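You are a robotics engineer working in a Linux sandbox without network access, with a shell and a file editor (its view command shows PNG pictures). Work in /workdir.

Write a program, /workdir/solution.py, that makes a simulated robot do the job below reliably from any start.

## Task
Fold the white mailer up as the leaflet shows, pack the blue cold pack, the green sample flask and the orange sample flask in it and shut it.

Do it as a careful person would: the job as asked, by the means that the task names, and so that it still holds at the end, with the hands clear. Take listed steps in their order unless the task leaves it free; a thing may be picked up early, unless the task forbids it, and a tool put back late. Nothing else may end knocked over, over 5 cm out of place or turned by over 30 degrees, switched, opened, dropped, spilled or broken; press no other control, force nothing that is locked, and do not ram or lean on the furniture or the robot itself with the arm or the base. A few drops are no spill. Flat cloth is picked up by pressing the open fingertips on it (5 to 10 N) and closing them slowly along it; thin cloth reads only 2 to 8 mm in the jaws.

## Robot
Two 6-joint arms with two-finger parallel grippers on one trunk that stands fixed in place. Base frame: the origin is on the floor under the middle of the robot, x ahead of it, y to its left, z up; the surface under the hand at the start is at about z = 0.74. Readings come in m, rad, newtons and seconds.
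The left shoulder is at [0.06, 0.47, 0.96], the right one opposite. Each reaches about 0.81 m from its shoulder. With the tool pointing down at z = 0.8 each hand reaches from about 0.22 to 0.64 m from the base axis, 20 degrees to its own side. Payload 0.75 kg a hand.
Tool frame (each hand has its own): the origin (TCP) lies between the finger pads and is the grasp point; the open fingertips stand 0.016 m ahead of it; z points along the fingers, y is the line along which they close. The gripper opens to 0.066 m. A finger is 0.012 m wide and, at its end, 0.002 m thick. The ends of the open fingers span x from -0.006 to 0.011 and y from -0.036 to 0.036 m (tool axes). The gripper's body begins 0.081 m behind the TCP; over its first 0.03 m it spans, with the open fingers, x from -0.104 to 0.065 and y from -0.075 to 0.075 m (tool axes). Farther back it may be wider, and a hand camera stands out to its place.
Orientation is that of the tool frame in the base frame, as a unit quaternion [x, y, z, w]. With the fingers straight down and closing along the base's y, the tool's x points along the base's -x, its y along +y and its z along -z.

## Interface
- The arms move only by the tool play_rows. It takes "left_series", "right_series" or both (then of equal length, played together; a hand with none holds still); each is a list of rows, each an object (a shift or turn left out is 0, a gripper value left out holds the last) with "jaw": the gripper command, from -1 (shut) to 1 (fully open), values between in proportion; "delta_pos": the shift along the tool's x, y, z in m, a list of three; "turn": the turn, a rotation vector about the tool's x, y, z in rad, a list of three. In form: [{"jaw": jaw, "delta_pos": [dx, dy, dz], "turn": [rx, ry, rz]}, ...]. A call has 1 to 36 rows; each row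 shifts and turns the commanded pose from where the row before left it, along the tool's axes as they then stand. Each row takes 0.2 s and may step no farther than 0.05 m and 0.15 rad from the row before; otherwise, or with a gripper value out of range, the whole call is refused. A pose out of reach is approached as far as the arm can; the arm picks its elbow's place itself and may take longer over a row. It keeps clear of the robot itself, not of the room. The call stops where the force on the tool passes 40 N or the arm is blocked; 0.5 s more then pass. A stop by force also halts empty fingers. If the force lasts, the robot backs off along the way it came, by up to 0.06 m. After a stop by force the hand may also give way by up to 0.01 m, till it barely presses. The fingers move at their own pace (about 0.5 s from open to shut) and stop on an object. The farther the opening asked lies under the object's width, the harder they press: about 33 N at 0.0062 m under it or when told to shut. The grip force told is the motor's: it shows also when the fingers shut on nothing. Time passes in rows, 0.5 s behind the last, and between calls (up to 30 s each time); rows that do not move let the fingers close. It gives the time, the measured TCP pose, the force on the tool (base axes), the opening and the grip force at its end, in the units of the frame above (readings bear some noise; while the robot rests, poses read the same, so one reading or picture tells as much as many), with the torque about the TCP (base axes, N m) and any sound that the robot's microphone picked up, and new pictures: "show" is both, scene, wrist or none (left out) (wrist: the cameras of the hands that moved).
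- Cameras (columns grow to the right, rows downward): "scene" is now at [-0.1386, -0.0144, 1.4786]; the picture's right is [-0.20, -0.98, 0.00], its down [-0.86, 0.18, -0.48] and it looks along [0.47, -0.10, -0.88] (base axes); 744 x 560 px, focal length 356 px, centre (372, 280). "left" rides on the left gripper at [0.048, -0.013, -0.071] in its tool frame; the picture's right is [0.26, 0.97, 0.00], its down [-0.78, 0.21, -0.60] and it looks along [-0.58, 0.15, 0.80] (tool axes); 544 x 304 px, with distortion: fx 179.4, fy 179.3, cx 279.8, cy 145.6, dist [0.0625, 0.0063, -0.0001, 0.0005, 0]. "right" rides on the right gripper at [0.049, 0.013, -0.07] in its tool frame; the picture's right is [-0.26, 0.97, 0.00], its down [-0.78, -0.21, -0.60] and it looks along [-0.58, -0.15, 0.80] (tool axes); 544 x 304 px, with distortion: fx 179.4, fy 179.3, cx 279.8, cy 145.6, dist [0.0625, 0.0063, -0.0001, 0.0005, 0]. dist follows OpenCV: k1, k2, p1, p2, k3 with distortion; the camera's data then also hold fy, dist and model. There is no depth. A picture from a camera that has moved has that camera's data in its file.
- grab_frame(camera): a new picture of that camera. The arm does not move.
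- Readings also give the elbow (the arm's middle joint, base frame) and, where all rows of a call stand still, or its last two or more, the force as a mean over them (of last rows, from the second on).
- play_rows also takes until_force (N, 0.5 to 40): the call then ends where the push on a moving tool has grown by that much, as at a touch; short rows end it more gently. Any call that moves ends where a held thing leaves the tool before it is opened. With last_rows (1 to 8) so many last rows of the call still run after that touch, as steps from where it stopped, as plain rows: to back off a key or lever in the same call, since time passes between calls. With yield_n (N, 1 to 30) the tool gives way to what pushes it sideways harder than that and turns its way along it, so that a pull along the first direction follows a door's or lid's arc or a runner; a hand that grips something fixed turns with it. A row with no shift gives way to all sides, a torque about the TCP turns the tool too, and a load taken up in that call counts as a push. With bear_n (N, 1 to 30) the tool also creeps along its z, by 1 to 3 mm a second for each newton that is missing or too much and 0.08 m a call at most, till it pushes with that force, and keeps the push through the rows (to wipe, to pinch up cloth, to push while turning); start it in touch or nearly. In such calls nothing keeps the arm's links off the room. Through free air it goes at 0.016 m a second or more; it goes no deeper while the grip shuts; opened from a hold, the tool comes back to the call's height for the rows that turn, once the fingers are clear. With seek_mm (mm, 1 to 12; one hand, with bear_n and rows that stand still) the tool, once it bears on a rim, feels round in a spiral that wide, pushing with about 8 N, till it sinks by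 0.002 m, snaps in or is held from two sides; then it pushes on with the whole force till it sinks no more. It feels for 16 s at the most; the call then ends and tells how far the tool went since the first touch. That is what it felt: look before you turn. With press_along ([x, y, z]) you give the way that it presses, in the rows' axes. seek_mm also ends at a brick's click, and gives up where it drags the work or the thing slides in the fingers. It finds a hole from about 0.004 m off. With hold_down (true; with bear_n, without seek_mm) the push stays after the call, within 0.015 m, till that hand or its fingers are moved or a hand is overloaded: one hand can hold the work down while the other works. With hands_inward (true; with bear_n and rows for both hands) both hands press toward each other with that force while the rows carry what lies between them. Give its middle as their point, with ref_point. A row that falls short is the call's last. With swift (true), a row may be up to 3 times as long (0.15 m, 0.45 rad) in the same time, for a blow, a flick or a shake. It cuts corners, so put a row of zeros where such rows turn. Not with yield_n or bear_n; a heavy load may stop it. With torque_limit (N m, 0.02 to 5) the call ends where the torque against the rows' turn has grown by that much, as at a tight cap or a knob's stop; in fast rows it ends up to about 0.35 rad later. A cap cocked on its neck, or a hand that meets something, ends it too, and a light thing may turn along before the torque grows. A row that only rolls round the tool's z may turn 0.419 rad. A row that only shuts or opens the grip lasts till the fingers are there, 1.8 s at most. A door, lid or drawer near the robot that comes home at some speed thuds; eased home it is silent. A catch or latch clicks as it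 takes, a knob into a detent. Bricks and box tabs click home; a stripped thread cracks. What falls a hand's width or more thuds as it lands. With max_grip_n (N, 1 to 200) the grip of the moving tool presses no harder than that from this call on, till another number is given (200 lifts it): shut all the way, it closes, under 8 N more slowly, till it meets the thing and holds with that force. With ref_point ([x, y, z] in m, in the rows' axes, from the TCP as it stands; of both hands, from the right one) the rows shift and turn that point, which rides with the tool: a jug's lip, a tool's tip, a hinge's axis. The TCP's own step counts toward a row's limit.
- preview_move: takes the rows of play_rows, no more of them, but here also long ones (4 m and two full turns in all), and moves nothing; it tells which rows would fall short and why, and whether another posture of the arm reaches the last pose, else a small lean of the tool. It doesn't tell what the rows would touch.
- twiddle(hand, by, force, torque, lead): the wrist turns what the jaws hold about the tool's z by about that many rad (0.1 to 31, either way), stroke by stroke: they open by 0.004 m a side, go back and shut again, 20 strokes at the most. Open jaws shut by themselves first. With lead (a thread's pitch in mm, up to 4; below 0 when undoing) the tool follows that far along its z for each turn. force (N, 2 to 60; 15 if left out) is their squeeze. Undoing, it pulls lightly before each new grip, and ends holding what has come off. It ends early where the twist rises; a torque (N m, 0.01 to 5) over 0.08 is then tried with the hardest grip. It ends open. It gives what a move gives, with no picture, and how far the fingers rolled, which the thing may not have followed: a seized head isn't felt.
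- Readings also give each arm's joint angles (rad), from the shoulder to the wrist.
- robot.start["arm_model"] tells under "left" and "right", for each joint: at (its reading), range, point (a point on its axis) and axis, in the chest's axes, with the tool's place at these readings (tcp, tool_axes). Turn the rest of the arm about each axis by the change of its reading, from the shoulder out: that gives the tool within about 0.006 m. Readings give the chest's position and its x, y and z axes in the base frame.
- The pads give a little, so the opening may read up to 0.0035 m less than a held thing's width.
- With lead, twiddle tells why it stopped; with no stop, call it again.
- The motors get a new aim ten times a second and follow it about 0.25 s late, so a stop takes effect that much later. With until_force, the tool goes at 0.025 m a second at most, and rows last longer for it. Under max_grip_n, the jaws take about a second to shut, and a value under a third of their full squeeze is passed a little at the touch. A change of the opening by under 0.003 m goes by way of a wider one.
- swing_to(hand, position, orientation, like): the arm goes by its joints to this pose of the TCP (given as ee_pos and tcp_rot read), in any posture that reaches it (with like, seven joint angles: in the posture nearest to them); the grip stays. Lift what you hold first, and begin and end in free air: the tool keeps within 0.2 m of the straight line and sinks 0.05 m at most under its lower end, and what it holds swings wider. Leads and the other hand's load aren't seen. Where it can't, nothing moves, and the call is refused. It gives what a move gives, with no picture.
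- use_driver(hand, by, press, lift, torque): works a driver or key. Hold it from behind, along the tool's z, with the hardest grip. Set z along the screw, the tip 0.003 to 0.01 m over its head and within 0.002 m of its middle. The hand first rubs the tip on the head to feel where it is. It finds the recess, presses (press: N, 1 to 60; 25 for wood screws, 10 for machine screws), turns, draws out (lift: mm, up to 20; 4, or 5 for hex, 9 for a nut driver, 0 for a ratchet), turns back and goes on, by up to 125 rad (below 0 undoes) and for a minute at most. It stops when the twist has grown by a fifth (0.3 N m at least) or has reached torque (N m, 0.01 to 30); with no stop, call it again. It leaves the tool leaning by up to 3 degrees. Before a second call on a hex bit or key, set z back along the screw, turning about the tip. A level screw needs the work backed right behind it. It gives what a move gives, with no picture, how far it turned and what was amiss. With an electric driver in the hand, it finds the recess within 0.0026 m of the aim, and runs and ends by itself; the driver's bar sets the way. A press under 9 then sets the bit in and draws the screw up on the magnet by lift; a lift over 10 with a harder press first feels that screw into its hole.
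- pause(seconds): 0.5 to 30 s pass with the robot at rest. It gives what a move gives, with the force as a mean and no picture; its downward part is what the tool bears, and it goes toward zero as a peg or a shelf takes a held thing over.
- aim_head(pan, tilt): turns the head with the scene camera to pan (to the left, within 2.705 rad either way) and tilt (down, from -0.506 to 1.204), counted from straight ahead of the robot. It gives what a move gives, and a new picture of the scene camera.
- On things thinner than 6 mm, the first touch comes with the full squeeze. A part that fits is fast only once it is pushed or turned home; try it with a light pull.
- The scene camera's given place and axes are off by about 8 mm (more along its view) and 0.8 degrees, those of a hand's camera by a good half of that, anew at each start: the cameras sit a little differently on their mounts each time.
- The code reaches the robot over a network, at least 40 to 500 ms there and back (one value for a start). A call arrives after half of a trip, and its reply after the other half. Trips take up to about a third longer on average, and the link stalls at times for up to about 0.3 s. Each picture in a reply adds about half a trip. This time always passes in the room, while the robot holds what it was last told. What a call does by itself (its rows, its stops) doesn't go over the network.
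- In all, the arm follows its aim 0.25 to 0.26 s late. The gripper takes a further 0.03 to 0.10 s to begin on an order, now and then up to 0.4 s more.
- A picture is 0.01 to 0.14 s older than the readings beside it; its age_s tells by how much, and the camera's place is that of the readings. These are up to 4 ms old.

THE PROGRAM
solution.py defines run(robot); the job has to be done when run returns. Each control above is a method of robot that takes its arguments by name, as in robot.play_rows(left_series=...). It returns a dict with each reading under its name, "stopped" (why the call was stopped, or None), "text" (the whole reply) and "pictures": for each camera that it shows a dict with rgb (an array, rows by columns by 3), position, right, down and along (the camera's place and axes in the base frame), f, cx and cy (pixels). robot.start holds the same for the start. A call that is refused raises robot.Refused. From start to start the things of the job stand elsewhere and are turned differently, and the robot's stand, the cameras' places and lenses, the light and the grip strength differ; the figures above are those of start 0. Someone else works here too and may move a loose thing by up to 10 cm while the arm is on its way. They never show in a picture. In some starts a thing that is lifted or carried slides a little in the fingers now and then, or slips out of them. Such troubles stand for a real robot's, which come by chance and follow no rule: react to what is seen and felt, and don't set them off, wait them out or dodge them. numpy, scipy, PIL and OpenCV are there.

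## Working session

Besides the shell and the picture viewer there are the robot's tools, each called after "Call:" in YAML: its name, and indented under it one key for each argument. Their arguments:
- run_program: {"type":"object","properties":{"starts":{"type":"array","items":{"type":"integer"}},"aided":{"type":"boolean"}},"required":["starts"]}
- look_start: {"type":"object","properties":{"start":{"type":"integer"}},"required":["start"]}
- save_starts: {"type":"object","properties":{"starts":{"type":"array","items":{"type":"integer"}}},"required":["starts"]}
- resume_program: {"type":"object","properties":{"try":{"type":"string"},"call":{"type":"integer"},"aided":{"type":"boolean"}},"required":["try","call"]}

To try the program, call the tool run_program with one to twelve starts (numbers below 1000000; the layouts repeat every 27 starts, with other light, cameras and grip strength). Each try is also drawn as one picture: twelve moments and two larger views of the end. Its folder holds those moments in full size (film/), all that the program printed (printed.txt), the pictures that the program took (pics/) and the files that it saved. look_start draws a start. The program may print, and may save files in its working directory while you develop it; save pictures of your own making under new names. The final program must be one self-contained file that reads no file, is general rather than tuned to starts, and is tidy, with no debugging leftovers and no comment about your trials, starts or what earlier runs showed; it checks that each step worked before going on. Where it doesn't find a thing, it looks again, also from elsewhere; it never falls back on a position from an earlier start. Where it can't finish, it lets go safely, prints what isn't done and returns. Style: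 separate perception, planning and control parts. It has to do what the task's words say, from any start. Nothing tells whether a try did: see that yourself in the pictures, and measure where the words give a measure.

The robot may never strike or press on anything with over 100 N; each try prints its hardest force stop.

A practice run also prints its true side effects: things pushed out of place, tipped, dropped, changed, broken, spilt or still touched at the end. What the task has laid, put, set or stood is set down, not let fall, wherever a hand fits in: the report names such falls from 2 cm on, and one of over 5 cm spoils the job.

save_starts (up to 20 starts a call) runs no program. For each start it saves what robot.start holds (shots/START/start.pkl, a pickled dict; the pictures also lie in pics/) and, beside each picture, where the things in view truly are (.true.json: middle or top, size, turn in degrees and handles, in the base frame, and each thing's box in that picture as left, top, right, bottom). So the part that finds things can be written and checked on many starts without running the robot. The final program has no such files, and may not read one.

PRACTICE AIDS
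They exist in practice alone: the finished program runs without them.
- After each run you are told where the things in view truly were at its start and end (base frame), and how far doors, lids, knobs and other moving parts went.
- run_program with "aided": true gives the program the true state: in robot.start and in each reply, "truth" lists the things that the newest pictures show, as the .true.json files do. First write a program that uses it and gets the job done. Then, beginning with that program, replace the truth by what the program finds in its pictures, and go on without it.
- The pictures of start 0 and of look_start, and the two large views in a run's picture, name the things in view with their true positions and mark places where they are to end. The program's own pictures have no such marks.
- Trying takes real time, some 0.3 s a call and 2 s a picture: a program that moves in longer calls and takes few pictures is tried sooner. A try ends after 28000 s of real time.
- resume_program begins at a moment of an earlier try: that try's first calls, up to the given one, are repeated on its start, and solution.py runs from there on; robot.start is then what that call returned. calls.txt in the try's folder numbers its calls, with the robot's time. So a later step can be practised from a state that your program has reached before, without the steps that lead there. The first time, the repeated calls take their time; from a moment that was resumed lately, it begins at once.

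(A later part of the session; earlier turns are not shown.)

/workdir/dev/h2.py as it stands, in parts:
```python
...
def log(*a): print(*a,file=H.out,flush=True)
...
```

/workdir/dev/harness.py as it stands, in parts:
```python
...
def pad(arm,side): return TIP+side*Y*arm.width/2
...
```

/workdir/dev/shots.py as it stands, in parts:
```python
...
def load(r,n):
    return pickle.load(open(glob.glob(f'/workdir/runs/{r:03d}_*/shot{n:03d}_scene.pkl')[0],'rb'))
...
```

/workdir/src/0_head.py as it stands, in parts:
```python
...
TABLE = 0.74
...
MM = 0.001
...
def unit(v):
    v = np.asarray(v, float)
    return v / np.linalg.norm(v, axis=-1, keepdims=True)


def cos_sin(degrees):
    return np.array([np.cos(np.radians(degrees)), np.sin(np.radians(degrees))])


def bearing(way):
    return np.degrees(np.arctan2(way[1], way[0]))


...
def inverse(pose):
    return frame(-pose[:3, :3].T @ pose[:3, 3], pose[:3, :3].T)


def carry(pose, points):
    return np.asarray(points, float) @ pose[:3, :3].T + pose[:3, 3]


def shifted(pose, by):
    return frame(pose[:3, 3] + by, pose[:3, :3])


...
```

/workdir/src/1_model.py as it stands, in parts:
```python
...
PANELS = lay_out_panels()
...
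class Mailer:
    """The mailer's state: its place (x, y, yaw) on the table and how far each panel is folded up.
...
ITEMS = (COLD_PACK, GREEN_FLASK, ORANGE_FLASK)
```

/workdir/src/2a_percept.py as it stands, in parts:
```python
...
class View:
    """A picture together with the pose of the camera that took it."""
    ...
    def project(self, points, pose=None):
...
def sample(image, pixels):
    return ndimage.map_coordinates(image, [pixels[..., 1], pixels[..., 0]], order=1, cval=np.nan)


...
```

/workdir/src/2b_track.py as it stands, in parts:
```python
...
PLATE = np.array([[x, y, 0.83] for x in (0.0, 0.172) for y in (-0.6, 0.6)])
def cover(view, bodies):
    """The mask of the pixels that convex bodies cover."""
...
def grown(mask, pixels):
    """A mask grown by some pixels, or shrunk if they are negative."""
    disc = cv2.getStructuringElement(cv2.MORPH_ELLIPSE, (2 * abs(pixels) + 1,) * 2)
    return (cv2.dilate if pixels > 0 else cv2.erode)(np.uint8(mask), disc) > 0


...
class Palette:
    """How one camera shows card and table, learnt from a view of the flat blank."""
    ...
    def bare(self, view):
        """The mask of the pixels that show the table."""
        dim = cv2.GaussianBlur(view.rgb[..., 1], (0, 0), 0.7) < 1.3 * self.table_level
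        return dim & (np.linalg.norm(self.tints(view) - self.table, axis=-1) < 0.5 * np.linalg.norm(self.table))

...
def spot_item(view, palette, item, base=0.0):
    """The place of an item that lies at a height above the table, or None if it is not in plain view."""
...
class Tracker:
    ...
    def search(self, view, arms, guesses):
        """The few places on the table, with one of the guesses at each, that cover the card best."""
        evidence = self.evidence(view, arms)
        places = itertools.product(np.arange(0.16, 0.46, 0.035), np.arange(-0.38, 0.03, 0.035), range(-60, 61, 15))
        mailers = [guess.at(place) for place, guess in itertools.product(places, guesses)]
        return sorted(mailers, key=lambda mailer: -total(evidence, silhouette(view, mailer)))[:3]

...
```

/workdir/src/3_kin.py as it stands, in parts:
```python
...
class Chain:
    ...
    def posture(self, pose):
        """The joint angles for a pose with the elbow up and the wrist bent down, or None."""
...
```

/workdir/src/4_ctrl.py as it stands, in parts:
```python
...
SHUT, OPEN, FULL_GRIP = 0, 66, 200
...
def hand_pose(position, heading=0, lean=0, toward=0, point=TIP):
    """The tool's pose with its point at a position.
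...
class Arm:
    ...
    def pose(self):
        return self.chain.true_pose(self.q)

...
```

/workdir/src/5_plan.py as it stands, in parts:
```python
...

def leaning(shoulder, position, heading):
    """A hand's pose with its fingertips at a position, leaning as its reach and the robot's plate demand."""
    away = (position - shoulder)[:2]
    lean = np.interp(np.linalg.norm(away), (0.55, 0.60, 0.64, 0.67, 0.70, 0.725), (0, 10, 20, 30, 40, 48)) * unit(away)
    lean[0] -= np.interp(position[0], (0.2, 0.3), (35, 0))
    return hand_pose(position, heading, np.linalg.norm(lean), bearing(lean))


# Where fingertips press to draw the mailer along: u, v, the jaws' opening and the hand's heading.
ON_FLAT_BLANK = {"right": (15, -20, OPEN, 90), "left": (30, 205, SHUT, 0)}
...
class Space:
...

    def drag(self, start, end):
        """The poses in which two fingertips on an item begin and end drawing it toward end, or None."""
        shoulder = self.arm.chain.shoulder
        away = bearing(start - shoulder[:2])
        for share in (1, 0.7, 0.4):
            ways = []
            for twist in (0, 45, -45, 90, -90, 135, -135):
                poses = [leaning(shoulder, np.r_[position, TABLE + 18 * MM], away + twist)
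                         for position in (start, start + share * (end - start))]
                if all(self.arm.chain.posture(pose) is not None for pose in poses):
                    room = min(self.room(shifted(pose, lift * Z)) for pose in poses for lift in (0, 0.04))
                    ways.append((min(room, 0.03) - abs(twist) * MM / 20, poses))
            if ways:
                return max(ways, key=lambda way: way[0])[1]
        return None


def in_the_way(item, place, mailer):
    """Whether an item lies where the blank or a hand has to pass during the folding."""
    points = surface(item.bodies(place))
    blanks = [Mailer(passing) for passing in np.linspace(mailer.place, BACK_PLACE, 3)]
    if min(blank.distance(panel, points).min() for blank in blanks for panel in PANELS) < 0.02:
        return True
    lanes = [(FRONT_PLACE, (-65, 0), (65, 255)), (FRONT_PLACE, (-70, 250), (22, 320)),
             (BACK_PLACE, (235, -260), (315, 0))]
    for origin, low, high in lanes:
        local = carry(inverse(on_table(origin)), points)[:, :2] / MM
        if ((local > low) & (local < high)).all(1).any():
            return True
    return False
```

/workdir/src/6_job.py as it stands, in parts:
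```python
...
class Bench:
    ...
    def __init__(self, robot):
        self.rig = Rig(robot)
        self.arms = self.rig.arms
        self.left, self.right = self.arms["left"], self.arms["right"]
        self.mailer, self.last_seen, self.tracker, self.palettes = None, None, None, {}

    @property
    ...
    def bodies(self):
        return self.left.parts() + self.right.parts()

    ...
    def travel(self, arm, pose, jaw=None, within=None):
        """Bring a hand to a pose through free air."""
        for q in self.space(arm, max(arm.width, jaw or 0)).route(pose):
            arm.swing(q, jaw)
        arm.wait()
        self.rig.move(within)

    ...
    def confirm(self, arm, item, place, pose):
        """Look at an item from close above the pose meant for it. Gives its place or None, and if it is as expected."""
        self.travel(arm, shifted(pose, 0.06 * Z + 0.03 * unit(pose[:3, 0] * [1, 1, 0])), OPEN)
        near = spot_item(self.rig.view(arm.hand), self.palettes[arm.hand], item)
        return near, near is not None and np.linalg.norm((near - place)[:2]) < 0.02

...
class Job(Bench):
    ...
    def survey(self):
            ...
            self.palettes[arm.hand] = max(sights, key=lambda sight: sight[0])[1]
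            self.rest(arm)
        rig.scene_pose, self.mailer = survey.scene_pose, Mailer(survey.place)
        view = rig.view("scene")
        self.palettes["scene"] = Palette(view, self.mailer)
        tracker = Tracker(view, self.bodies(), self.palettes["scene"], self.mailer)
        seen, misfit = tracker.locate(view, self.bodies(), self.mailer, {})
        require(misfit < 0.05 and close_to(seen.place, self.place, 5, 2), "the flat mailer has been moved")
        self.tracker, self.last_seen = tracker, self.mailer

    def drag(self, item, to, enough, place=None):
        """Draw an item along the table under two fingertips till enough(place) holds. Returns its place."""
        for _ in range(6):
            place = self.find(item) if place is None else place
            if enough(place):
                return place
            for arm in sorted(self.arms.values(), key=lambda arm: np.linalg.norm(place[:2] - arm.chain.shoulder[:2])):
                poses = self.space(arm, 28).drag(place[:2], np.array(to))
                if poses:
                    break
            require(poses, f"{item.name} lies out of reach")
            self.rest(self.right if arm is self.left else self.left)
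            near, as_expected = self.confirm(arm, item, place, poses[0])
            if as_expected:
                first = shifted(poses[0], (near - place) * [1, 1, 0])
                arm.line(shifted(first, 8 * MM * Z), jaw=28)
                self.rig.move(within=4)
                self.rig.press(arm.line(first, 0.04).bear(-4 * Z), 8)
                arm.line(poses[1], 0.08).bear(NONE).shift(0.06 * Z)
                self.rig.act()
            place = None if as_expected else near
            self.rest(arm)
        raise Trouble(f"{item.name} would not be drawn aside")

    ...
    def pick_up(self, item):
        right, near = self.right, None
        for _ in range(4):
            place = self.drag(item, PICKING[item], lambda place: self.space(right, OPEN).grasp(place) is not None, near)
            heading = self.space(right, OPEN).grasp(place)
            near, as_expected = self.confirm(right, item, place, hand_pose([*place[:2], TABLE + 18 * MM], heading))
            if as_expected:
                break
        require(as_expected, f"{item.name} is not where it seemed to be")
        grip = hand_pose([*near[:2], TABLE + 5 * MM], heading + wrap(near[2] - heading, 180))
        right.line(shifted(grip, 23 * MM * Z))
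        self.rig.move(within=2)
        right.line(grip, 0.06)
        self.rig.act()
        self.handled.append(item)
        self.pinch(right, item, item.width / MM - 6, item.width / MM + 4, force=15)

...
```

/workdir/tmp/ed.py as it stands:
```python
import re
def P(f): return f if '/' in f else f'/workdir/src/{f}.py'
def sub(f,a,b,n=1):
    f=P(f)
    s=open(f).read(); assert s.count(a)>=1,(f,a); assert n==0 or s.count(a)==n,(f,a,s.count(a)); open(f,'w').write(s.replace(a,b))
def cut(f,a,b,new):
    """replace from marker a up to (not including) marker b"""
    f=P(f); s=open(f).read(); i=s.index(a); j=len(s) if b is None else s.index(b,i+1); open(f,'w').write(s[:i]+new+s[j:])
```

```bash
cd /workdir && python3 - <<'E'
import pickle,cv2,numpy as np,glob
def L(r,n): return pickle.load(open(glob.glob(f'runs/118_start{r}/shot{n:03d}_*.pkl')[0],'rb'))['pic']['rgb'][:,:,::-1]
top=np.hstack([L(2003,340),L(2000,298),L(2000,296)])
b=np.hstack([L(2000,3),L(2000,294)]); b=np.pad(b,((0,0),(0,top.shape[1]-b.shape[1]),(0,0)))
cv2.imwrite('tmp/sheet.png',np.vstack([top,b]))
E
cat src/2a_percept.py
```

```text
# ----------------------------------------------------------------------------------------
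# Perception
# ----------------------------------------------------------------------------------------

def told_pose(picture):
    axes = np.stack([picture["right"], picture["down"], picture["along"]], 1)
    return frame(picture["position"], Rotation.from_matrix(axes).as_matrix())


class View:
    """A picture together with the pose of the camera that took it."""

    def __init__(self, picture, pose):
        self.picture, self.pose = picture, pose
        self.rgb = picture["rgb"].astype(np.float32)
        self.pale = cv2.GaussianBlur(self.rgb.min(2), (0, 0), 0.7)

    def project(self, points, pose=None):
        picture = self.picture
        seen = carry(inverse(self.pose if pose is None else pose), points)
        depth = np.maximum(seen[..., 2], 1e-3)
        x, y = seen[..., 0] / depth, seen[..., 1] / depth
        k1, k2, p1, p2 = picture.get("dist", np.zeros(5))[:4]
        r2 = np.minimum(x * x + y * y, 9)
        gain = 1 + k1 * r2 + k2 * r2 * r2
        column = x * gain + 2 * p1 * x * y + p2 * (r2 + 2 * x * x)
        row = y * gain + p1 * (r2 + 2 * y * y) + 2 * p2 * x * y
        return np.stack([picture["cx"] + picture["f"] * column - 0.5,
                         picture["cy"] + picture.get("fy", picture["f"]) * row - 0.5], -1)

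    def from_above(self, xs, ys, height):
        """The picture laid on a level plane, with rows along xs and columns along ys."""
        grid = np.stack(np.meshgrid(xs, ys, [height], indexing="ij"), -1)[:, :, 0]
        pixels = self.project(grid).astype(np.float32)
        return cv2.remap(self.rgb, pixels[..., 0], pixels[..., 1], cv2.INTER_LINEAR)


def sample(image, pixels):
    return ndimage.map_coordinates(image, [pixels[..., 1], pixels[..., 0]], order=1, cval=np.nan)


def best_offsets(strength, offsets, reach):
    """Per row of edge strengths, the offset of the best edge near the middle and its strength."""
    best = np.clip(np.argmax(strength * np.exp(-0.5 * (offsets / reach) ** 2), 1), 1, len(offsets) - 2)
    before, at, after = (strength[np.arange(len(best)), best + i] for i in (-1, 0, 1))
    bend = before - 2 * at + after
    fine = np.clip(0.5 * (before - after) / np.where(bend < 0, bend, -np.inf), -1, 1)
    return offsets[best] + fine * (offsets[1] - offsets[0]), at


def fit_edges(project, state, spread, measure, reaches):
    """Fit a state so that the points project(state) fall on edges, in searches that narrow.

    measure(state, reach) gives the edges' pixels, their normals and which of them were found.
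    Returns the state, what the edges tell about it (an inverse covariance) and how many fit.
    """
    prior, start = np.diag(1 / np.square(spread)), state
    for reach in reaches:
        edges, normals, found = measure(state, reach)
        scale = max(0.5, reach / 5)
        for _ in range(3):
            pixels = project(state)
            miss = ((edges - pixels) * normals).sum(1)
            slopes = np.stack([((project(state + step) - pixels) * normals).sum(1) / step.sum()
                               for step in np.diag(spread) * 1e-3], 1)
            weight = found / (scale ** 2 + miss ** 2) / 4
            knowledge = slopes.T @ (weight[:, None] * slopes)
            state = state + np.linalg.solve(knowledge + prior, slopes.T @ (weight * miss) - prior @ (state - start))
    return state, knowledge, int((found & (abs(miss) < 1)).sum())


def image_normals(view, points, tangents, outward, pose=None):
    """The pixels of points on edges, and the edges' normals in the picture on the outward side."""
    pixels = view.project(points, pose)
    along = unit(view.project(points + MM * tangents, pose) - pixels + 1e-9)
    normals = np.stack([along[:, 1], -along[:, 0]], 1)
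    side = ((view.project(points + MM * outward, pose) - pixels) * normals).sum(1)
    return pixels, normals * np.where(side < 0, -1, 1)[:, None]


# The edges of a finger in the tool's frame, with y counted from its pad, and the points to try on each.
FINGER_OUTLINE = [((0.0174, 0.0205, -0.025), (0.0088, 0.0024, 0.017), 14),
                  ((0.0088, 0.0001, 0.017), (-0.0009, 0.0001, 0.0169), 6),
                  ((-0.0009, 0.0001, 0.0169), (-0.0194, 0.0052, -0.035), 14)]
OPENING = 0.066


def find_mount(picture, told):
    """A hand camera's true pose in the tool's frame, from where it sees the open fingers."""
    points, tangents, signs = [], [], []
    for side in (1, -1):
        for start, end, count in FINGER_OUTLINE:
            start, end = (np.add(corner, OPENING / 2 * Y) * [1, side, 1] for corner in (start, end))
            shares = np.linspace(0.08, 0.94, count) if count > 6 else np.linspace(0.2, 0.8, count)
            points += [start + share * (end - start) for share in shares]
            tangents += [unit(end - start)] * count
            signs += [side] * count
    points, tangents, signs = np.array(points), np.array(tangents), np.array(signs)
    view = View(picture, told)

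    def outline(step):
        pixels = view.project(points, nudged(told, step))
        along = unit(view.project(points + MM * tangents, nudged(told, step)) - pixels)
        return pixels, np.stack([-along[:, 1], along[:, 0]], 1) * signs[:, None]

    def measure(step, reach):
        pixels, normals = outline(step)
        offsets = np.arange(-reach - 1, reach + 1.1, 0.5)
        line = sample(sharp, pixels[:, None] + offsets[:, None] * normals[:, None])
        offset, strength = best_offsets(np.nan_to_num(line[:, 4:] - line[:, :-4]), offsets[2:-2], np.inf)
        return pixels + offset[:, None] * normals, normals, strength > 15

    sharp = cv2.GaussianBlur(view.rgb[..., 1], (0, 0), 0.7)
    soft = np.log(cv2.GaussianBlur(view.rgb[..., 1], (0, 0), 1.5) + 15)
    steps = np.arange(-0.016, 0.0161, 0.0016)
    shifts = np.stack(np.meshgrid(steps, steps, steps), -1).reshape(-1, 3)
    pixels, normals = view.project(points - shifts[:, None]), outline(np.zeros(6))[1]
    contrast = np.nan_to_num(sample(soft, pixels + 3 * normals) - sample(soft, pixels - 3 * normals))
    score = np.minimum(contrast, 0.5).mean(1) - np.square(shifts / 0.087).sum(1)
    step = np.r_[shifts[np.argmax(score)], 0, 0, 0]
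    step = fit_edges(lambda step: view.project(points, nudged(told, step)), step,
                     [0.01] * 3 + [0.01] * 3, measure, (6, 4, 3, 2))[0]
    return nudged(told, step)


def spot_blank(view):
    """The flat blank's rough place (x, y, yaw) and how well it matches, from a view of the table."""
    cell = 4 * MM
    xs, ys = np.arange(-0.2, 0.9, cell), np.arange(-0.8, 0.6, cell)
    top = view.from_above(xs, ys, TABLE + CARD)
    pale, bright = top.min(2), top.max(2)
    work = np.ix_((xs > 0.22) & (xs < 0.64), abs(ys + 0.15) < 0.4)
    white = np.percentile(pale[work], 90)
    card = (pale > 0.68 * white) & (pale > 0.75 * bright)
    evidence = np.where(card, 1, np.where(bright > 0.4 * white, -1, 0)).astype(np.float32)
    half, best = 88, (-np.inf, None)
    for yaw in range(-60, 61, 3):
        corners = flat_polygon() @ turn(Z, yaw)[:2, :2].T / cell + half
        inside = cv2.fillPoly(np.zeros((2 * half + 1,) * 2, np.float32), [np.int32(corners[:, ::-1].round())], 1)
        pattern = 2 * inside - cv2.dilate(inside, np.ones((13, 13)))
        score = cv2.matchTemplate(evidence, pattern, cv2.TM_CCORR) / abs(pattern).sum()
        row, column = np.unravel_index(score.argmax(), score.shape)
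        if score[row, column] > best[0]:
            best = score[row, column], np.array([xs[row + half], ys[column + half], yaw])
    return best[1], best[0]


def sight_on_blank(view, place, reaches):
    """The camera's pose as the flat blank's outline shows it: pose, inverse covariance, edge count."""
    points, outward = flat_edges()
    points, outward = carry(on_table(place), points), outward @ turn(Z, place[2]).T
    white, bright = np.percentile(view.pale, 97), view.rgb.max(2)

    def measure(step, reach):
        pixels, normals = image_normals(view, points, np.cross(outward, Z), outward, nudged(view.pose, step))
        offsets = np.arange(-reach - 3, reach + 3.1, 0.5)
        lines = pixels[:, None] + offsets[:, None] * normals[:, None]
        pale = sample(view.pale, lines)
        card_on_table = (pale[:, :-12] > 0.55 * white) & (sample(bright, lines)[:, 12:] > 0.36 * white)
        drop = np.nan_to_num((pale[:, 4:-8] - pale[:, 8:-4]) * card_on_table)
        offset, strength = best_offsets(drop, offsets[6:-6], reach)
        return pixels + offset[:, None] * normals, normals, strength > 0.1 * white

    step, knowledge, count = fit_edges(lambda step: view.project(points, nudged(view.pose, step)), np.zeros(6),
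                                       [0.008] * 3 + [0.05] * 3, measure, reaches)
    return nudged(view.pose, step), knowledge, count


class Survey:
    """Finds both arms' errors, the scene camera's pose and the blank's place from sights on the blank."""

    def __init__(self, chains, mounts, scene_pose, place):
        self.chains, self.mounts, self.told_scene, self.first_place = chains, mounts, scene_pose, place
        self.place, self.scene_pose, self.sights = place, scene_pose, []
        arm = Chain.ERROR_SPREAD
        self.spread = np.r_[0.05, 0.05, 10, [0.008] * 3, [0.014] * 3, arm, arm]
        self.state = np.zeros(len(self.spread))

    def add(self, camera, q, pose, knowledge):
        """Take in a camera's pose that was sighted with the blank at its present estimate."""
        play = np.zeros(6) if camera == "scene" else np.square([0.9 * MM] * 3 + [0.004] * 3)
        covariance = np.linalg.inv(knowledge + np.eye(6)) + np.diag(play)
        weights = np.linalg.cholesky(np.linalg.inv(covariance)).T
        self.sights.append((camera, q, inverse(on_table(self.place)) @ pose, weights))
        self.state = optimize.least_squares(self.misses, self.state, loss="soft_l1", f_scale=2).x
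        self.place, self.scene_pose, errors = self._unpack(self.state)
        for hand in HANDS:
            self.chains[hand].error = errors[hand]

    def _unpack(self, state):
        values = state * self.spread
        errors = dict(zip(HANDS, np.split(values[9:], 2)))
        return self.first_place + values[:3], nudged(self.told_scene, values[3:9]), errors

    def misses(self, state):
        place, scene_pose, errors = self._unpack(state)
        misses = [state]
        for camera, q, relative, weights in self.sights:
            pose = scene_pose
            if camera != "scene":
                pose = self.chains[camera].true_pose(q, errors[camera]) @ self.mounts[camera]
            misses.append(weights @ gap(on_table(place) @ relative, pose))
        return np.concatenate(misses)
```

View /workdir/tmp/sheet.png

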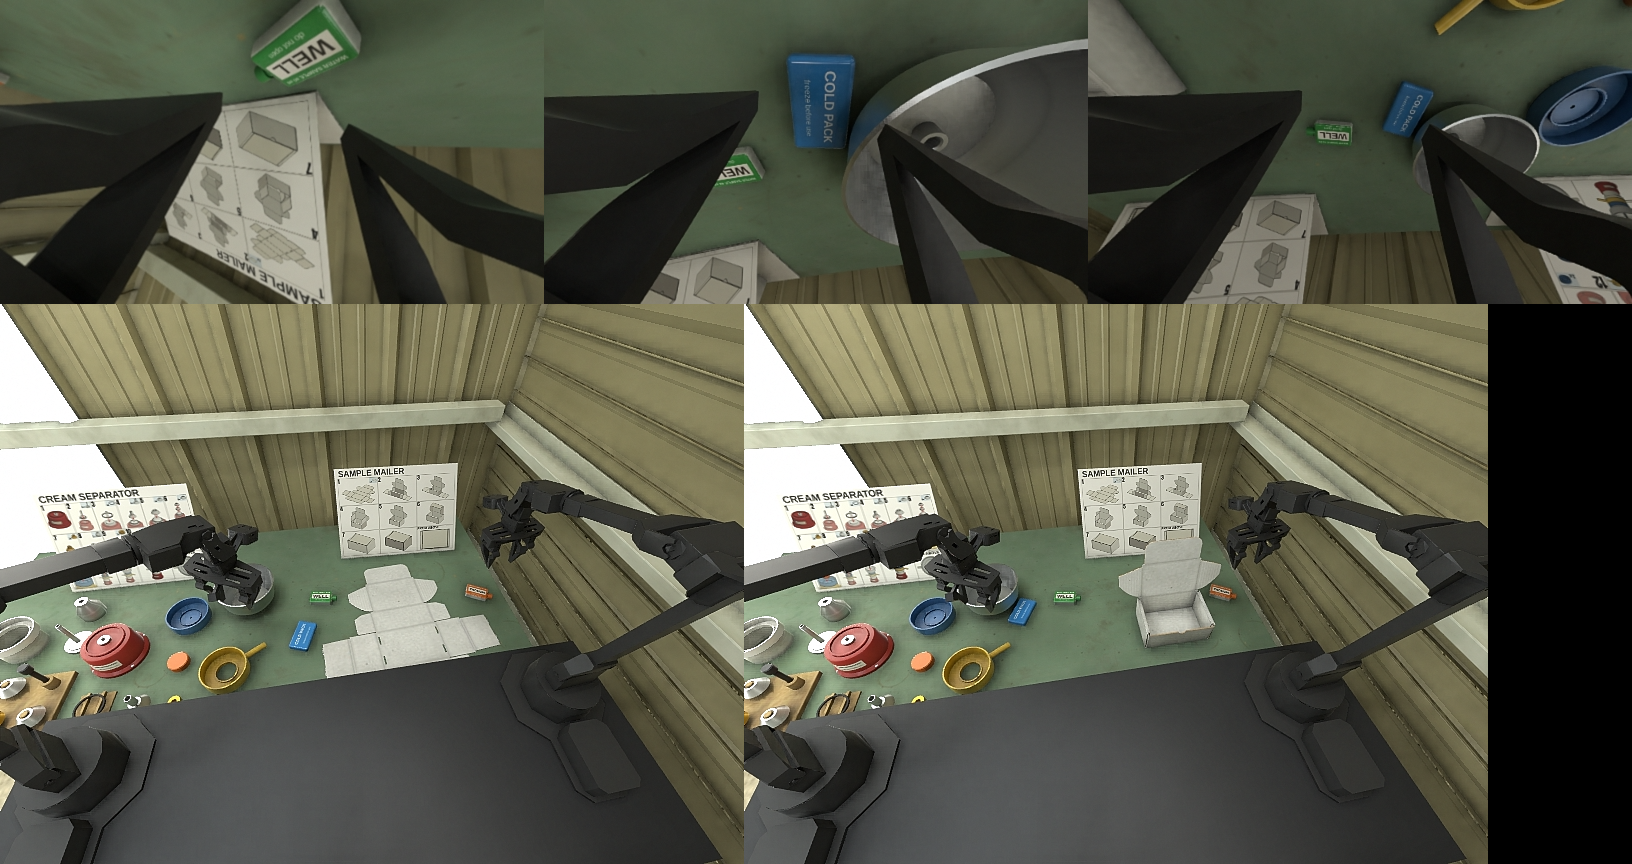

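```bash
cd /workdir && cat src/2b_track.py; cat dev/items.py; sed -n 1,40p src/0_head.py
```

```text
# The robot's own plate, which hides the near edge of the table.
PLATE = np.array([[x, y, 0.83] for x in (0.0, 0.172) for y in (-0.6, 0.6)])


def cover(view, bodies):
    """The mask of the pixels that convex bodies cover."""
    mask = np.zeros(view.pale.shape, np.uint8)
    pixels = np.int32(np.clip(view.project(np.vstack(bodies)), -4000, 4000) * 8)
    for corners in np.split(pixels, np.cumsum([len(body) for body in bodies])[:-1]):
        cv2.fillConvexPoly(mask, cv2.convexHull(corners), 1, cv2.LINE_8, 3)
    return mask


def silhouette(view, mailer):
    return cover(view, [mailer.corners(panel) for panel in PANELS])


def total(image, mask):
    return cv2.mean(image, mask)[0] * cv2.countNonZero(mask)


def grown(mask, pixels):
    """A mask grown by some pixels, or shrunk if they are negative."""
    disc = cv2.getStructuringElement(cv2.MORPH_ELLIPSE, (2 * abs(pixels) + 1,) * 2)
    return (cv2.dilate if pixels > 0 else cv2.erode)(np.uint8(mask), disc) > 0


def climb(score, state, spread, free=slice(None)):
    """Try steps of each free value in turn, ever finer, and keep what scores best."""
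    best = score(state)
    for steps in ((0.5, 1, 1.5, 2, 2.5), (0.25, 0.5, 1), (0.12, 0.25, 0.5), (0.06, 0.12)):
        for axis in np.diag(spread)[free]:
            trials = [state + sign * step * axis for step in steps for sign in (1, -1)]
            scores = [score(trial) for trial in trials]
            if max(scores) > best:
                best, state = max(scores), trials[np.argmax(scores)]
    return state


class Palette:
    """How one camera shows card and table, learnt from a view of the flat blank."""

    def __init__(self, view, blank):
        inside = silhouette(view, blank)
        card = grown(inside, -3) & (view.pale > 0.6 * np.percentile(view.pale[inside > 0], 90))
        self.white = np.median(view.rgb[card], 0)
        tints = self.tints(view)
        around = grown(inside, 16) & ~grown(inside, 6) & (np.linalg.norm(tints, axis=-1) > 0.1) & ~self.dark(view)
        self.table, self.table_level = np.median(tints[around], 0), np.percentile(view.rgb[around][:, 1], 70)

    def tints(self, view):
        """Red and blue against green, counted from the card's; shading leaves them alone."""
        soft = np.log(cv2.GaussianBlur(view.rgb, (0, 0), 0.9) / np.float32(self.white) + 0.02)
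        return soft[..., ::2] - soft[..., 1:2]

    def dark(self, view):
        return (view.rgb / np.float32(self.white)).max(2) < 0.33

    def card(self, view):
        """Per pixel 1 for card, -1 for the room and 0 for what is dark or gaudy."""
        off = np.linalg.norm(self.tints(view), axis=-1) / np.linalg.norm(self.table)
        return np.where(self.dark(view) | grown(off > 1.9, 2), 0, np.clip((0.62 - off) / 0.2, -1, 1))

    def bare(self, view):
        """The mask of the pixels that show the table."""
        dim = cv2.GaussianBlur(view.rgb[..., 1], (0, 0), 0.7) < 1.3 * self.table_level
        return dim & (np.linalg.norm(self.tints(view) - self.table, axis=-1) < 0.5 * np.linalg.norm(self.table))

    def coloured(self, view, hue):
        tints = self.tints(view)
        along = tints @ np.float32(unit(hue))
        return (along > 0.33) & (along > 0.92 * np.linalg.norm(tints, axis=-1)) & ~self.dark(view)


def spot_item(view, palette, item, base=0.0):
    """The place of an item that lies at a height above the table, or None if it is not in plain view."""
    coloured, bare, dark = palette.coloured(view, item.hue), palette.bare(view), palette.dark(view)
    evidence = np.select([coloured, bare, dark], [1, -1, 0], 0.4).astype(np.float32)
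    count, _, boxes, middles = cv2.connectedComponentsWithStats(np.uint8(grown(grown(coloured, 5), -5)))
    xs, ys = np.arange(0.15, 0.72, 4 * MM), np.arange(-0.6, 0.28, 4 * MM)
    grid = np.stack(np.meshgrid(xs, ys, [TABLE + base + item.height]), -1).reshape(-1, 3)
    pixels, found = view.project(grid), [(0.0, None)]

    def mask(place):
        return cover(view, item.bodies(place, base))

    def score(place):
        return total(evidence, mask(place))

    for blob in range(1, count):
        gaps = np.linalg.norm(pixels - middles[blob], axis=1)
        middle = grid[np.argmin(gaps), :2]
        if gaps.min() > 8 or not 0.1 < boxes[blob, cv2.CC_STAT_AREA] / max(mask([*middle, 0]).sum(), 1) < 1.8:
            continue
        place = max((climb(score, np.r_[middle, yaw], [0.01, 0.01, 10]) for yaw in range(0, 360, 60)), key=score)
        place = climb(score, place, [0.003, 0.003, 4])
        inside = mask(place) > 0
        spill = coloured[grown(inside, 8) & ~grown(inside, 3)].sum() / max(inside.sum(), 1)
        corners = view.project(np.vstack(item.bodies(place, base)))
        framed = (corners > -4).all() and (corners < np.add(inside.shape[::-1], 4)).all()
        plain = framed and bare[inside].mean() < 0.42 and dark[inside].mean() < 0.25
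        if plain and coloured[inside].mean() > item.least_colour and spill < 0.1:
            found.append((evidence[inside].mean(), place))
    return max(found, key=lambda entry: entry[0])[1]


def shows_in_box(view, palette, item, box):
    """Whether a view into the open box shows an item's colour on the inside."""
    inside = [box.point(u, v, w) for u in (-56, 56) for v in (-84, 84) for w in (3, 45)]
    whole = cover(view, item.bodies(box.place)).sum()
    return palette.coloured(view, item.hue)[cover(view, [np.array(inside)]) > 0].sum() > 0.3 * item.least_colour * whole


class Tracker:
    """Follows the mailer's place and folds in the scene camera's pictures."""

    def __init__(self, view, arms, palette, blank):
        """Note from a view of the flat blank what else in the room looks like card."""
        self.palette, self.clutter = palette, False
        self.clutter = grown(grown(self.evidence(view, arms) > 0.5, -1) & ~grown(silhouette(view, blank), 6), 5)

    def evidence(self, view, arms):
        hidden = grown(cover(view, [PLATE, *arms]), 2)
        return np.where(hidden | self.clutter, 0, self.palette.card(view)).astype(np.float32)

    def search(self, view, arms, guesses):
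        """The few places on the table, with one of the guesses at each, that cover the card best."""
        evidence = self.evidence(view, arms)
        places = itertools.product(np.arange(0.16, 0.46, 0.035), np.arange(-0.38, 0.03, 0.035), range(-60, 61, 15))
        mailers = [guess.at(place) for place, guess in itertools.product(places, guesses)]
        return sorted(mailers, key=lambda mailer: -total(evidence, silhouette(view, mailer)))[:3]

    def locate(self, view, arms, guess, doubts):
        """The mailer as the view shows it, and the share of the card that this leaves unexplained.

        doubts tells how far the guess may be off: in mm under "place", else in degrees by crease.
        """
        evidence, creases = self.evidence(view, arms), list(guess.folds)
        doubts = {"place": 6, "floor": 0.01, **doubts}
        slack = doubts["place"]
        spread = np.array([slack * MM, slack * MM, slack / 2.5] + [doubts.get(crease, 1.2) for crease in creases])
        first = np.r_[guess.place, [guess.folds[crease] for crease in creases]]

        def build(state):
            return Mailer(state[:3], zip(creases, state[3:]))

        def score(state):
            return total(evidence, silhouette(view, build(state))) - 8 * np.square((state - first) / spread).sum()

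        state = climb(score, first, spread, spread > np.r_[3 * MM, 3 * MM, 1, [4] * len(creases)])
        for reach in (4, 2.5, 2):
            state = self._fit_rims(view, evidence, build, state, first, spread, reach)
        mailer = build(state)
        return mailer, self.misfit(evidence, silhouette(view, mailer))

    @staticmethod
    def misfit(evidence, inside):
        missing = (evidence[grown(inside, -2)] < -0.5).sum()
        extra = (grown(evidence > 0.5, -1) & grown(inside, 25) & ~grown(inside, 2)).sum()
        return (missing + extra) / max((evidence[inside > 0] > 0.5).sum(), 1)

    def _fit_rims(self, view, evidence, build, state, first, spread, reach):
        """Move the state so that the panels' visible rims fall on the picture's edges."""
        mailer, eye = build(state), view.pose[:3, 3]
        facing = {panel: np.sign(carry(inverse(mailer.pose(panel)), eye)[2]) for panel in PANELS}

        def rims(mailer, lift=1.0):
            return np.vstack([carry(mailer.pose(panel), RIMS[panel][0] + lift * facing[panel] * CARD / 2 * Z)
                              for panel in PANELS])

        outward = np.vstack([RIMS[panel][1] @ mailer.pose(panel)[:3, :3].T for panel in PANELS])
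        upward = np.vstack([np.tile(mailer.pose(panel)[:3, 2], (len(RIMS[panel][0]), 1)) for panel in PANELS])
        points, tangents = rims(mailer), np.cross(outward, upward)
        pixels, normals = image_normals(view, points, tangents, outward)
        away = unit(np.cross(tangents, points - eye))
        away *= np.sign((away * outward).sum(1))[:, None]
        facing_us = abs((unit(points - eye) * upward).sum(1)) > 0.12
        visible = (mailer.first_hits(eye, points - 5 * MM * away) > 0.96) & (mailer.first_hits(eye, points) > 0.992)
        behind = np.minimum(*(mailer.first_hits(eye, points + step * MM * away) for step in (5, 11)))

        offsets = np.arange(-reach - 3, reach + 3.1, 0.5)
        lines = pixels[:, None] + offsets[:, None] * normals[:, None]
        pale, kind = sample(view.pale, lines), np.nan_to_num(sample(evidence, lines))
        drop = np.nan_to_num(pale[:, 4:-8] - pale[:, 8:-4])
        on_card, beyond = kind[:, :-12] > 0.3, kind[:, 12:]
        alone = np.isinf(behind)
        strength = np.where(alone[:, None], drop * (beyond < -0.3), abs(drop) * (beyond > 0.3)) * on_card
        offset, strength = best_offsets(strength, offsets[6:-6], reach)
        plain = visible & facing_us & (strength > 0.06 * self.palette.white.min())
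        trust = np.where(alone, 1, 0.4 * (behind > 1.012)) * plain
        edges, lift = pixels + offset[:, None] * normals, np.where(alone, 1, 0)[:, None]

        def misses(state):
            mailer = build(state)
            return ((edges - view.project(lift * rims(mailer) + (1 - lift) * rims(mailer, 0))) * normals).sum(1)

        slopes = np.stack([misses(state) - misses(state + step) for step in np.diag(spread) * 0.01], 1) * 100
        for _ in range(4):
            miss = misses(state)
            weight = trust / (max(0.5, reach / 4) ** 2 + miss ** 2) / 4
            pull = slopes.T @ (weight * miss) - (state - first) / spread
            state = state + spread * np.linalg.solve(slopes.T @ (weight[:, None] * slopes) + np.eye(len(state)), pull)
        return state
import pickle,re,glob,sys,os,numpy as np
exec(open('/workdir/dev/lib.py').read())
for d in sorted(glob.glob(f'/workdir/runs/{sys.argv[1]}_start*')):
    L=open(d+'/log.txt').read(); m=re.search(r'S ck#(\d+).*step 11',L)
    if not m: continue
    n0=int(m[1]); out={}; wings={}
    for f in sorted(glob.glob(d+'/shot*.pkl')):
        n=int(re.search(r'shot(\d+)',f)[1])
        if n<n0-25 or n>n0+8: continue
        s=pickle.load(open(f,'rb')); T={t['name']:t for t in s['truth'] or []}
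        if 'white mailer' not in T: continue
        b=T['white mailer']; 
        for k,t in T.items():
            if 'wing' in k: wings[k[13]]=round(t['now'])
            if 'flask' in k or 'cold' in k:
                p=turn(Z,-(b['yaw']+90))@(np.array(t['centre'])-b['centre'])*1e3
                out[k[:2]]=(round(p[0]),round(p[1]),round(p[2]),round(wrap(t['yaw']-b['yaw']-90,180)),t['tilt'])
    print(os.path.basename(d),out,wings)
"""Fold the white mailer, pack the cold pack and both flasks into it, and shut it.

Parts: geometry, the mailer's model, perception, kinematics, control, planning, and the job.
Lengths are metres and angles of creases and turns are degrees. Poses are 4 x 4 matrices.
The mailer's own frame lies on the table under the middle of its floor: u points to the
lid, v to the left and w up.
"""
import itertools
import re

import cv2
import numpy as np
from scipy import ndimage, optimize, spatial
from scipy.spatial.transform import Rotation

TABLE = 0.74
HANDS = ("left", "right")
MM = 0.001


class Trouble(Exception):
    """A step of the job that could not be done."""


def require(condition, complaint):
    if not condition:
        raise Trouble(complaint)


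# ----------------------------------------------------------------------------------------
# Geometry
# ----------------------------------------------------------------------------------------

X, Y, Z = np.eye(3)
NONE = np.zeros(3)


def unit(v):
    v = np.asarray(v, float)
    return v / np.linalg.norm(v, axis=-1, keepdims=True)
```

```bash
cd /workdir && cat dev/lib.py | head -20; cat > tmp/q.py <<'E'
exec(open('/workdir/dev/lib.py').read())
import pickle,glob,re,os
# jumps of items while no hand dragged or carried them
for d in sorted(glob.glob('/workdir/runs/1[01][0-9]_start*')):
    if not os.path.exists(d+'/log.txt'): continue
    L=open(d+'/log.txt').read().split('\n'); calls={int(m[1]):m[2] for l in L for m in [re.match(r' *#(\d+) (\S+)',l)] if m}
    last={}
    for f in sorted(glob.glob(d+'/shot*.pkl')):
        s=pickle.load(open(f,'rb'))
        for t in s['truth'] or []:
            if 'flask' in t['name'] or 'cold' in t['name']:
                c=np.array(t['centre'])
                if t['name'] in last:
                    n0,c0=last[t['name']]; between_=[calls[k] for k in range(n0,s['n']+1) if k in calls]
                    if np.linalg.norm(c-c0)>.025 and not any(re.search('>drag$|set_in|slide_by_wall',b) for b in between_):
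                        print(os.path.basename(d),t['name'][:5],n0,s['n'],(c0[:2]*1e3).round(),(c[:2]*1e3).round(),round(np.linalg.norm(c-c0)*1e3),between_[:2],between_[-1:])
                last[t['name']]=(s['n'],c)
E
python3 tmp/q.py | cut -c1-200 | head -50
```

```text
import sys,os,pickle,glob,json,numpy as np
exec(compile(''.join(open(f).read() for f in sorted(glob.glob('/workdir/src/[0-9]*_*.py'))),'all','exec'),globals())
np.set_printoptions(precision=2,suppress=True,linewidth=200)
def chains(n=13):
    S=pickle.load(open(f'/workdir/shots/{n}/start.pkl','rb')); return {h:Chain(S,h) for h in HANDS}
102_start0 orang 381 390 [ 472. -417.] [ 469. -342.] 75 ['pack>pick_up', 'pack>pick_up'] ['rest>travel']
106_start19 blue  488 505 [358. -70.] [291. -90.] 70 ['shut>travel', 'shut'] ['rest>travel']
106_start19 green 488 505 [ 356. -122.] [ 306. -148.] 56 ['shut>travel', 'shut'] ['rest>travel']
106_start19 orang 488 505 [359. -67.] [292. -88.] 70 ['shut>travel', 'shut'] ['rest>travel']
107_start20 blue  393 404 [367. -49.] [334. -50.] 33 ['fold_wings', 'fold_wings'] ['rest>travel']
107_start20 orang 393 404 [371. -65.] [343. -64.] 28 ['fold_wings', 'fold_wings'] ['rest>travel']
114_start34 orang 46 48 [ 515. -454.] [ 471. -490.] 57 ['confirm>travel'] ['confirm>travel']
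116_start62 blue  386 397 [ 357. -117.] [321. -93.] 43 ['fold_wings', 'fold_wings'] ['rest>travel']
116_start62 orang 386 397 [ 357. -105.] [325. -81.] 40 ['fold_wings', 'fold_wings'] ['rest>travel']
116_start62 blue  421 432 [ 360. -114.] [ 330. -100.] 33 ['fold_wings', 'fold_wings'] ['rest>travel']
116_start62 orang 421 432 [ 359. -101.] [335. -88.] 27 ['fold_wings', 'fold_wings'] ['rest>travel']
116_start62 blue  456 467 [ 355. -110.] [ 327. -101.] 29 ['fold_wings', 'fold_wings'] ['rest>travel']
116_start62 orang 456 467 [357. -97.] [330. -89.] 28 ['fold_wings', 'fold_wings'] ['rest>travel']
116_start62 blue  491 502 [ 350. -108.] [325. -87.] 33 ['fold_wings', 'fold_wings'] ['rest>travel']
116_start62 orang 491 502 [350. -95.] [329. -76.] 28 ['fold_wings', 'fold_wings'] ['rest>travel']
116_start64 blue  426 437 [ 354. -118.] [ 327. -102.] 31 ['fold_wings', 'fold_wings'] ['rest>travel']
116_start64 orang 426 437 [ 361. -104.] [336. -88.] 30 ['fold_wings', 'fold_wings'] ['rest>travel']
116_start64 blue  461 474 [ 353. -113.] [325. -90.] 36 ['fold_wings', 'fold_wings'] ['rest>travel']
116_start64 orang 461 474 [358. -97.] [335. -77.] 30 ['fold_wings', 'fold_wings'] ['rest>travel']
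116_start64 blue  498 511 [ 348. -113.] [323. -90.] 34 ['fold_wings', 'fold_wings'] ['rest>travel']
116_start64 orang 498 511 [353. -97.] [332. -77.] 29 ['fold_wings', 'fold_wings'] ['rest>travel']
116_start64 blue  536 547 [ 347. -112.] [319. -86.] 38 ['fold_wings', 'fold_wings'] ['rest>travel']
116_start64 orang 536 547 [352. -96.] [330. -74.] 31 ['fold_wings', 'fold_wings'] ['rest>travel']
116_start65 blue  396 409 [ 363. -117.] [333. -93.] 38 ['fold_wings', 'fold_wings'] ['rest>travel']
116_start65 orang 396 409 [ 366. -109.] [338. -86.] 36 ['fold_wings', 'fold_wings'] ['rest>travel']
116_start65 blue  433 446 [ 362. -114.] [333. -88.] 39 ['fold_wings', 'fold_wings'] ['rest>travel']
116_start65 green 433 446 [369. -51.] [359. -28.] 25 ['fold_wings', 'fold_wings'] ['rest>travel']
116_start65 orang 433 446 [ 365. -106.] [338. -82.] 36 ['fold_wings', 'fold_wings'] ['rest>travel']
116_start65 blue  471 482 [ 356. -113.] [325. -86.] 41 ['fold_wings', 'fold_wings'] ['rest>travel']
116_start65 orang 471 482 [ 359. -105.] [331. -80.] 38 ['fold_wings', 'fold_wings'] ['rest>travel']
116_start65 blue  506 519 [ 354. -110.] [330. -83.] 36 ['fold_wings', 'fold_wings'] ['rest>travel']
116_start65 green 506 519 [360. -45.] [352. -20.] 26 ['fold_wings', 'fold_wings'] ['rest>travel']
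116_start65 orang 506 519 [ 358. -102.] [335. -77.] 34 ['fold_wings', 'fold_wings'] ['rest>travel']
116_start67 blue  397 410 [ 356. -117.] [324. -93.] 40 ['fold_wings', 'fold_wings'] ['rest>travel']
116_start67 green 397 410 [353. -51.] [341. -28.] 26 ['fold_wings', 'fold_wings'] ['rest>travel']
116_start67 orang 397 410 [ 358. -105.] [330. -83.] 36 ['fold_wings', 'fold_wings'] ['rest>travel']
116_start67 blue  435 448 [ 348. -114.] [318. -87.] 40 ['fold_wings', 'fold_wings'] ['rest>travel']
116_start67 green 435 448 [346. -47.] [336. -22.] 27 ['fold_wings', 'fold_wings'] ['rest>travel']
116_start67 orang 435 448 [ 352. -102.] [326. -78.] 35 ['fold_wings', 'fold_wings'] ['rest>travel']
116_start67 blue  472 483 [ 347. -115.] [ 321. -101.] 30 ['fold_wings', 'fold_wings'] ['rest>travel']
116_start67 orang 472 483 [ 351. -103.] [327. -89.] 28 ['fold_wings', 'fold_wings'] ['rest>travel']
116_start67 blue  508 519 [ 347. -115.] [320. -92.] 35 ['fold_wings', 'fold_wings'] ['rest>travel']
116_start67 orang 508 519 [ 348. -102.] [324. -79.] 33 ['fold_wings', 'fold_wings'] ['rest>travel']
116_start69 blue  418 429 [ 364. -119.] [333. -94.] 40 ['fold_wings', 'fold_wings'] ['rest>travel']
116_start69 green 418 429 [367. -54.] [356. -31.] 25 ['fold_wings', 'fold_wings'] ['rest>travel']
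116_start69 orang 418 429 [ 370. -108.] [341. -85.] 37 ['fold_wings', 'fold_wings'] ['rest>travel']
116_start69 blue  453 466 [ 361. -115.] [333. -90.] 38 ['fold_wings', 'fold_wings'] ['rest>travel']
116_start69 orang 453 466 [ 366. -105.] [341. -82.] 34 ['fold_wings', 'fold_wings'] ['rest>travel']
116_start69 blue  490 501 [ 356. -116.] [326. -88.] 41 ['fold_wings', 'fold_wings'] ['rest>travel']
116_start69 green 490 501 [357. -48.] [348. -23.] 27 ['fold_wings', 'fold_wings'] ['rest>travel']
```

```bash
cd /workdir && python3 - <<'E'
import sys; sys.path.insert(0,'tmp')
from ed import *
sub('2b_track','''class Tracker:
''','''class Clutter:
    """What else is around: all that a view shows besides the bare table, the blank and the items.

    It has to be reckoned with anywhere along its rays, up to the height of a hand's fingers.
    """

    HEIGHT = 0.105

    def __init__(self, view, palette, blank):
        known = [PLATE, *map(blank.corners, PANELS)]
        for item in ITEMS:
            place = spot_item(view, palette, item)
            known += [] if place is None else item.bodies(place)
        taken = grown(grown(~(palette.bare(view) | grown(cover(view, known), 4)), -3), 3)
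        self.view, self.gaps = view, ndimage.distance_transform_edt(~taken) - ndimage.distance_transform_edt(taken)

    def distance(self, points):
        """How far points are from it at least; negative if they may be inside it."""
        low, view = points[points[:, 2] < TABLE + self.HEIGHT], self.view
        gaps = np.nan_to_num(sample(self.gaps, view.project(low)))
        return (gaps * carry(inverse(view.pose), low)[:, 2] / view.picture["f"]).min(initial=np.inf)


class Tracker:
''')
sub('2b_track','''        self.palette, self.clutter = palette, False
        self.clutter = grown(''','''        self.palette, self.pale = palette, False
        self.pale = grown(''')
sub('2b_track','hidden | self.clutter','hidden | self.pale')
sub('5_plan','''def leaning(shoulder, position, heading):
    """A hand's pose with its fingertips at a position, leaning as its reach and the robot's plate demand."""
    away = (position - shoulder)[:2]
    lean = np.interp(np.linalg.norm(away), (0.55, 0.60, 0.64, 0.67, 0.70, 0.725), (0, 10, 20, 30, 40, 48)) * unit(away)
    lean[0] -= np.interp(position[0], (0.2, 0.3), (35, 0))
''','''def leaning(shoulder, position, heading, more=(0, 0)):
    """A hand's pose with its fingertips at a position, leaning as its reach and the robot's plate demand, and more."""
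    away = (position - shoulder)[:2]
    lean = np.interp(np.linalg.norm(away), (0.55, 0.60, 0.64, 0.67, 0.70, 0.725), (0, 10, 20, 30, 40, 48)) * unit(away)
    lean += np.subtract(more, (np.interp(position[0], (0.2, 0.3), (35, 0)), 0))
''')
cut('5_plan','    def drag(self, start, end):','def in_the_way','''    def drag(self, start, end, clutter):
        """The poses in which two fingertips on an item begin and end drawing it toward end, or None."""
        chain = self.arm.chain
        away = bearing(start - chain.shoulder[:2])
        for share in (1, 0.7, 0.4):
            ends, ways = [np.r_[at, TABLE + 18 * MM] for at in (start, start + share * (end - start))], []
            for lean in (0, 15, 30):
                towards = range(0, 360, 45) if lean else [0]
                for twist, toward in itertools.product((0, 45, -45, 90, -90, 135, -135), towards):
                    poses = [leaning(chain.shoulder, at, away + twist, more * cos_sin(toward))
                             for at, more in zip(ends, (lean, 0))]
                    if all(chain.posture(pose) is not None for pose in [*poses, spying(poses[0], DRAG_SPYING)]):
                        room = min(0.03, *(self.room(shifted(pose, lift * Z)) for pose in poses for lift in (0, 0.04)),
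                                   0.02 + clutter.distance(carry(poses[0], self.body)))
                        ways.append((room - (abs(twist) / 20 + lean / 5) * MM, poses))
                if any(merit > 0.02 for merit, _ in ways):
                    break
            if ways:
                return max(ways, key=lambda way: way[0])[1]
        return None


''')
sub('5_plan','''# Where fingertips press to draw''','''# From how far back a hand looks at an item before it grasps it or draws it along.
GRASP_SPYING, DRAG_SPYING = 0.06, 0.1


def spying(pose, back):
    """A pose drawn back so that the hand's camera sees all around the spot where the fingertips were."""
    return shifted(pose, pose[:3, :3] @ [0.03, 0, -back])


# Where fingertips press to draw''')
sub('6_job','''        self.mailer, self.last_seen, self.tracker, self.palettes = None, None, None, {}
''','''        self.mailer = self.last_seen = self.tracker = self.clutter = None
        self.palettes = {}
''')
sub('6_job','''        """Look at an item from close above the pose meant for it. Gives its place or None, and if it is as expected."""
        self.travel(arm, shifted(pose, 0.06 * Z + 0.03 * unit(pose[:3, 0] * [1, 1, 0])), OPEN)
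''','''        """Look at an item from a pose close to it. Gives its place or None, and whether it is as expected."""
        self.travel(arm, pose, OPEN)
''')
sub('6_job','''        self.tracker, self.last_seen = tracker, self.mailer
''','''        self.tracker, self.last_seen = tracker, self.mailer
        self.clutter = Clutter(view, self.palettes["scene"], self.mailer)
''')
sub('6_job','.drag(place[:2], np.array(to))','.drag(place[:2], np.array(to), self.clutter)')
sub('6_job','self.confirm(arm, item, place, poses[0])','self.confirm(arm, item, place, spying(poses[0], DRAG_SPYING))')
sub('6_job','''            near, as_expected = self.confirm(right, item, place, hand_pose([*place[:2], TABLE + 18 * MM], heading))
''','''            above = spying(hand_pose([*place[:2], TABLE + item.height], heading), GRASP_SPYING)
            near, as_expected = self.confirm(right, item, place, above)
''')
E
grep -n "def cos_sin" -A3 src/0_head.py
cat > tmp/q.py <<'E'
exec(open('/workdir/dev/lib.py').read())
import re
out=[]
for d in sorted(glob.glob('/workdir/runs/118_start*'))[:12]:
    n=int(re.search(r'S ck#(\d+).*step 1:',open(d+'/log.txt').read())[1])-1
    s=pickle.load(open(f'{d}/shot{n:03d}_scene.pkl','rb')); v=View(s['pic'],s['pose']); m=Mailer(*s['mailer']); p=Palette(v,m); c=Clutter(v,p,m)
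    im=s['pic']['rgb'].copy(); k=c.gaps<0; im[k]=im[k]*.6+np.array([100,0,100])*1.0
    out.append(im[200:400,150:560])
cv2.imwrite('/workdir/tmp/sheet.png',np.vstack([np.hstack(out[i:i+3]) for i in range(0,12,3)])[:,:,::-1])
E
python3 tmp/q.py
```

```text
43:def cos_sin(degrees):
44-    return np.array([np.cos(np.radians(degrees)), np.sin(np.radians(degrees))])
45-
46-
```

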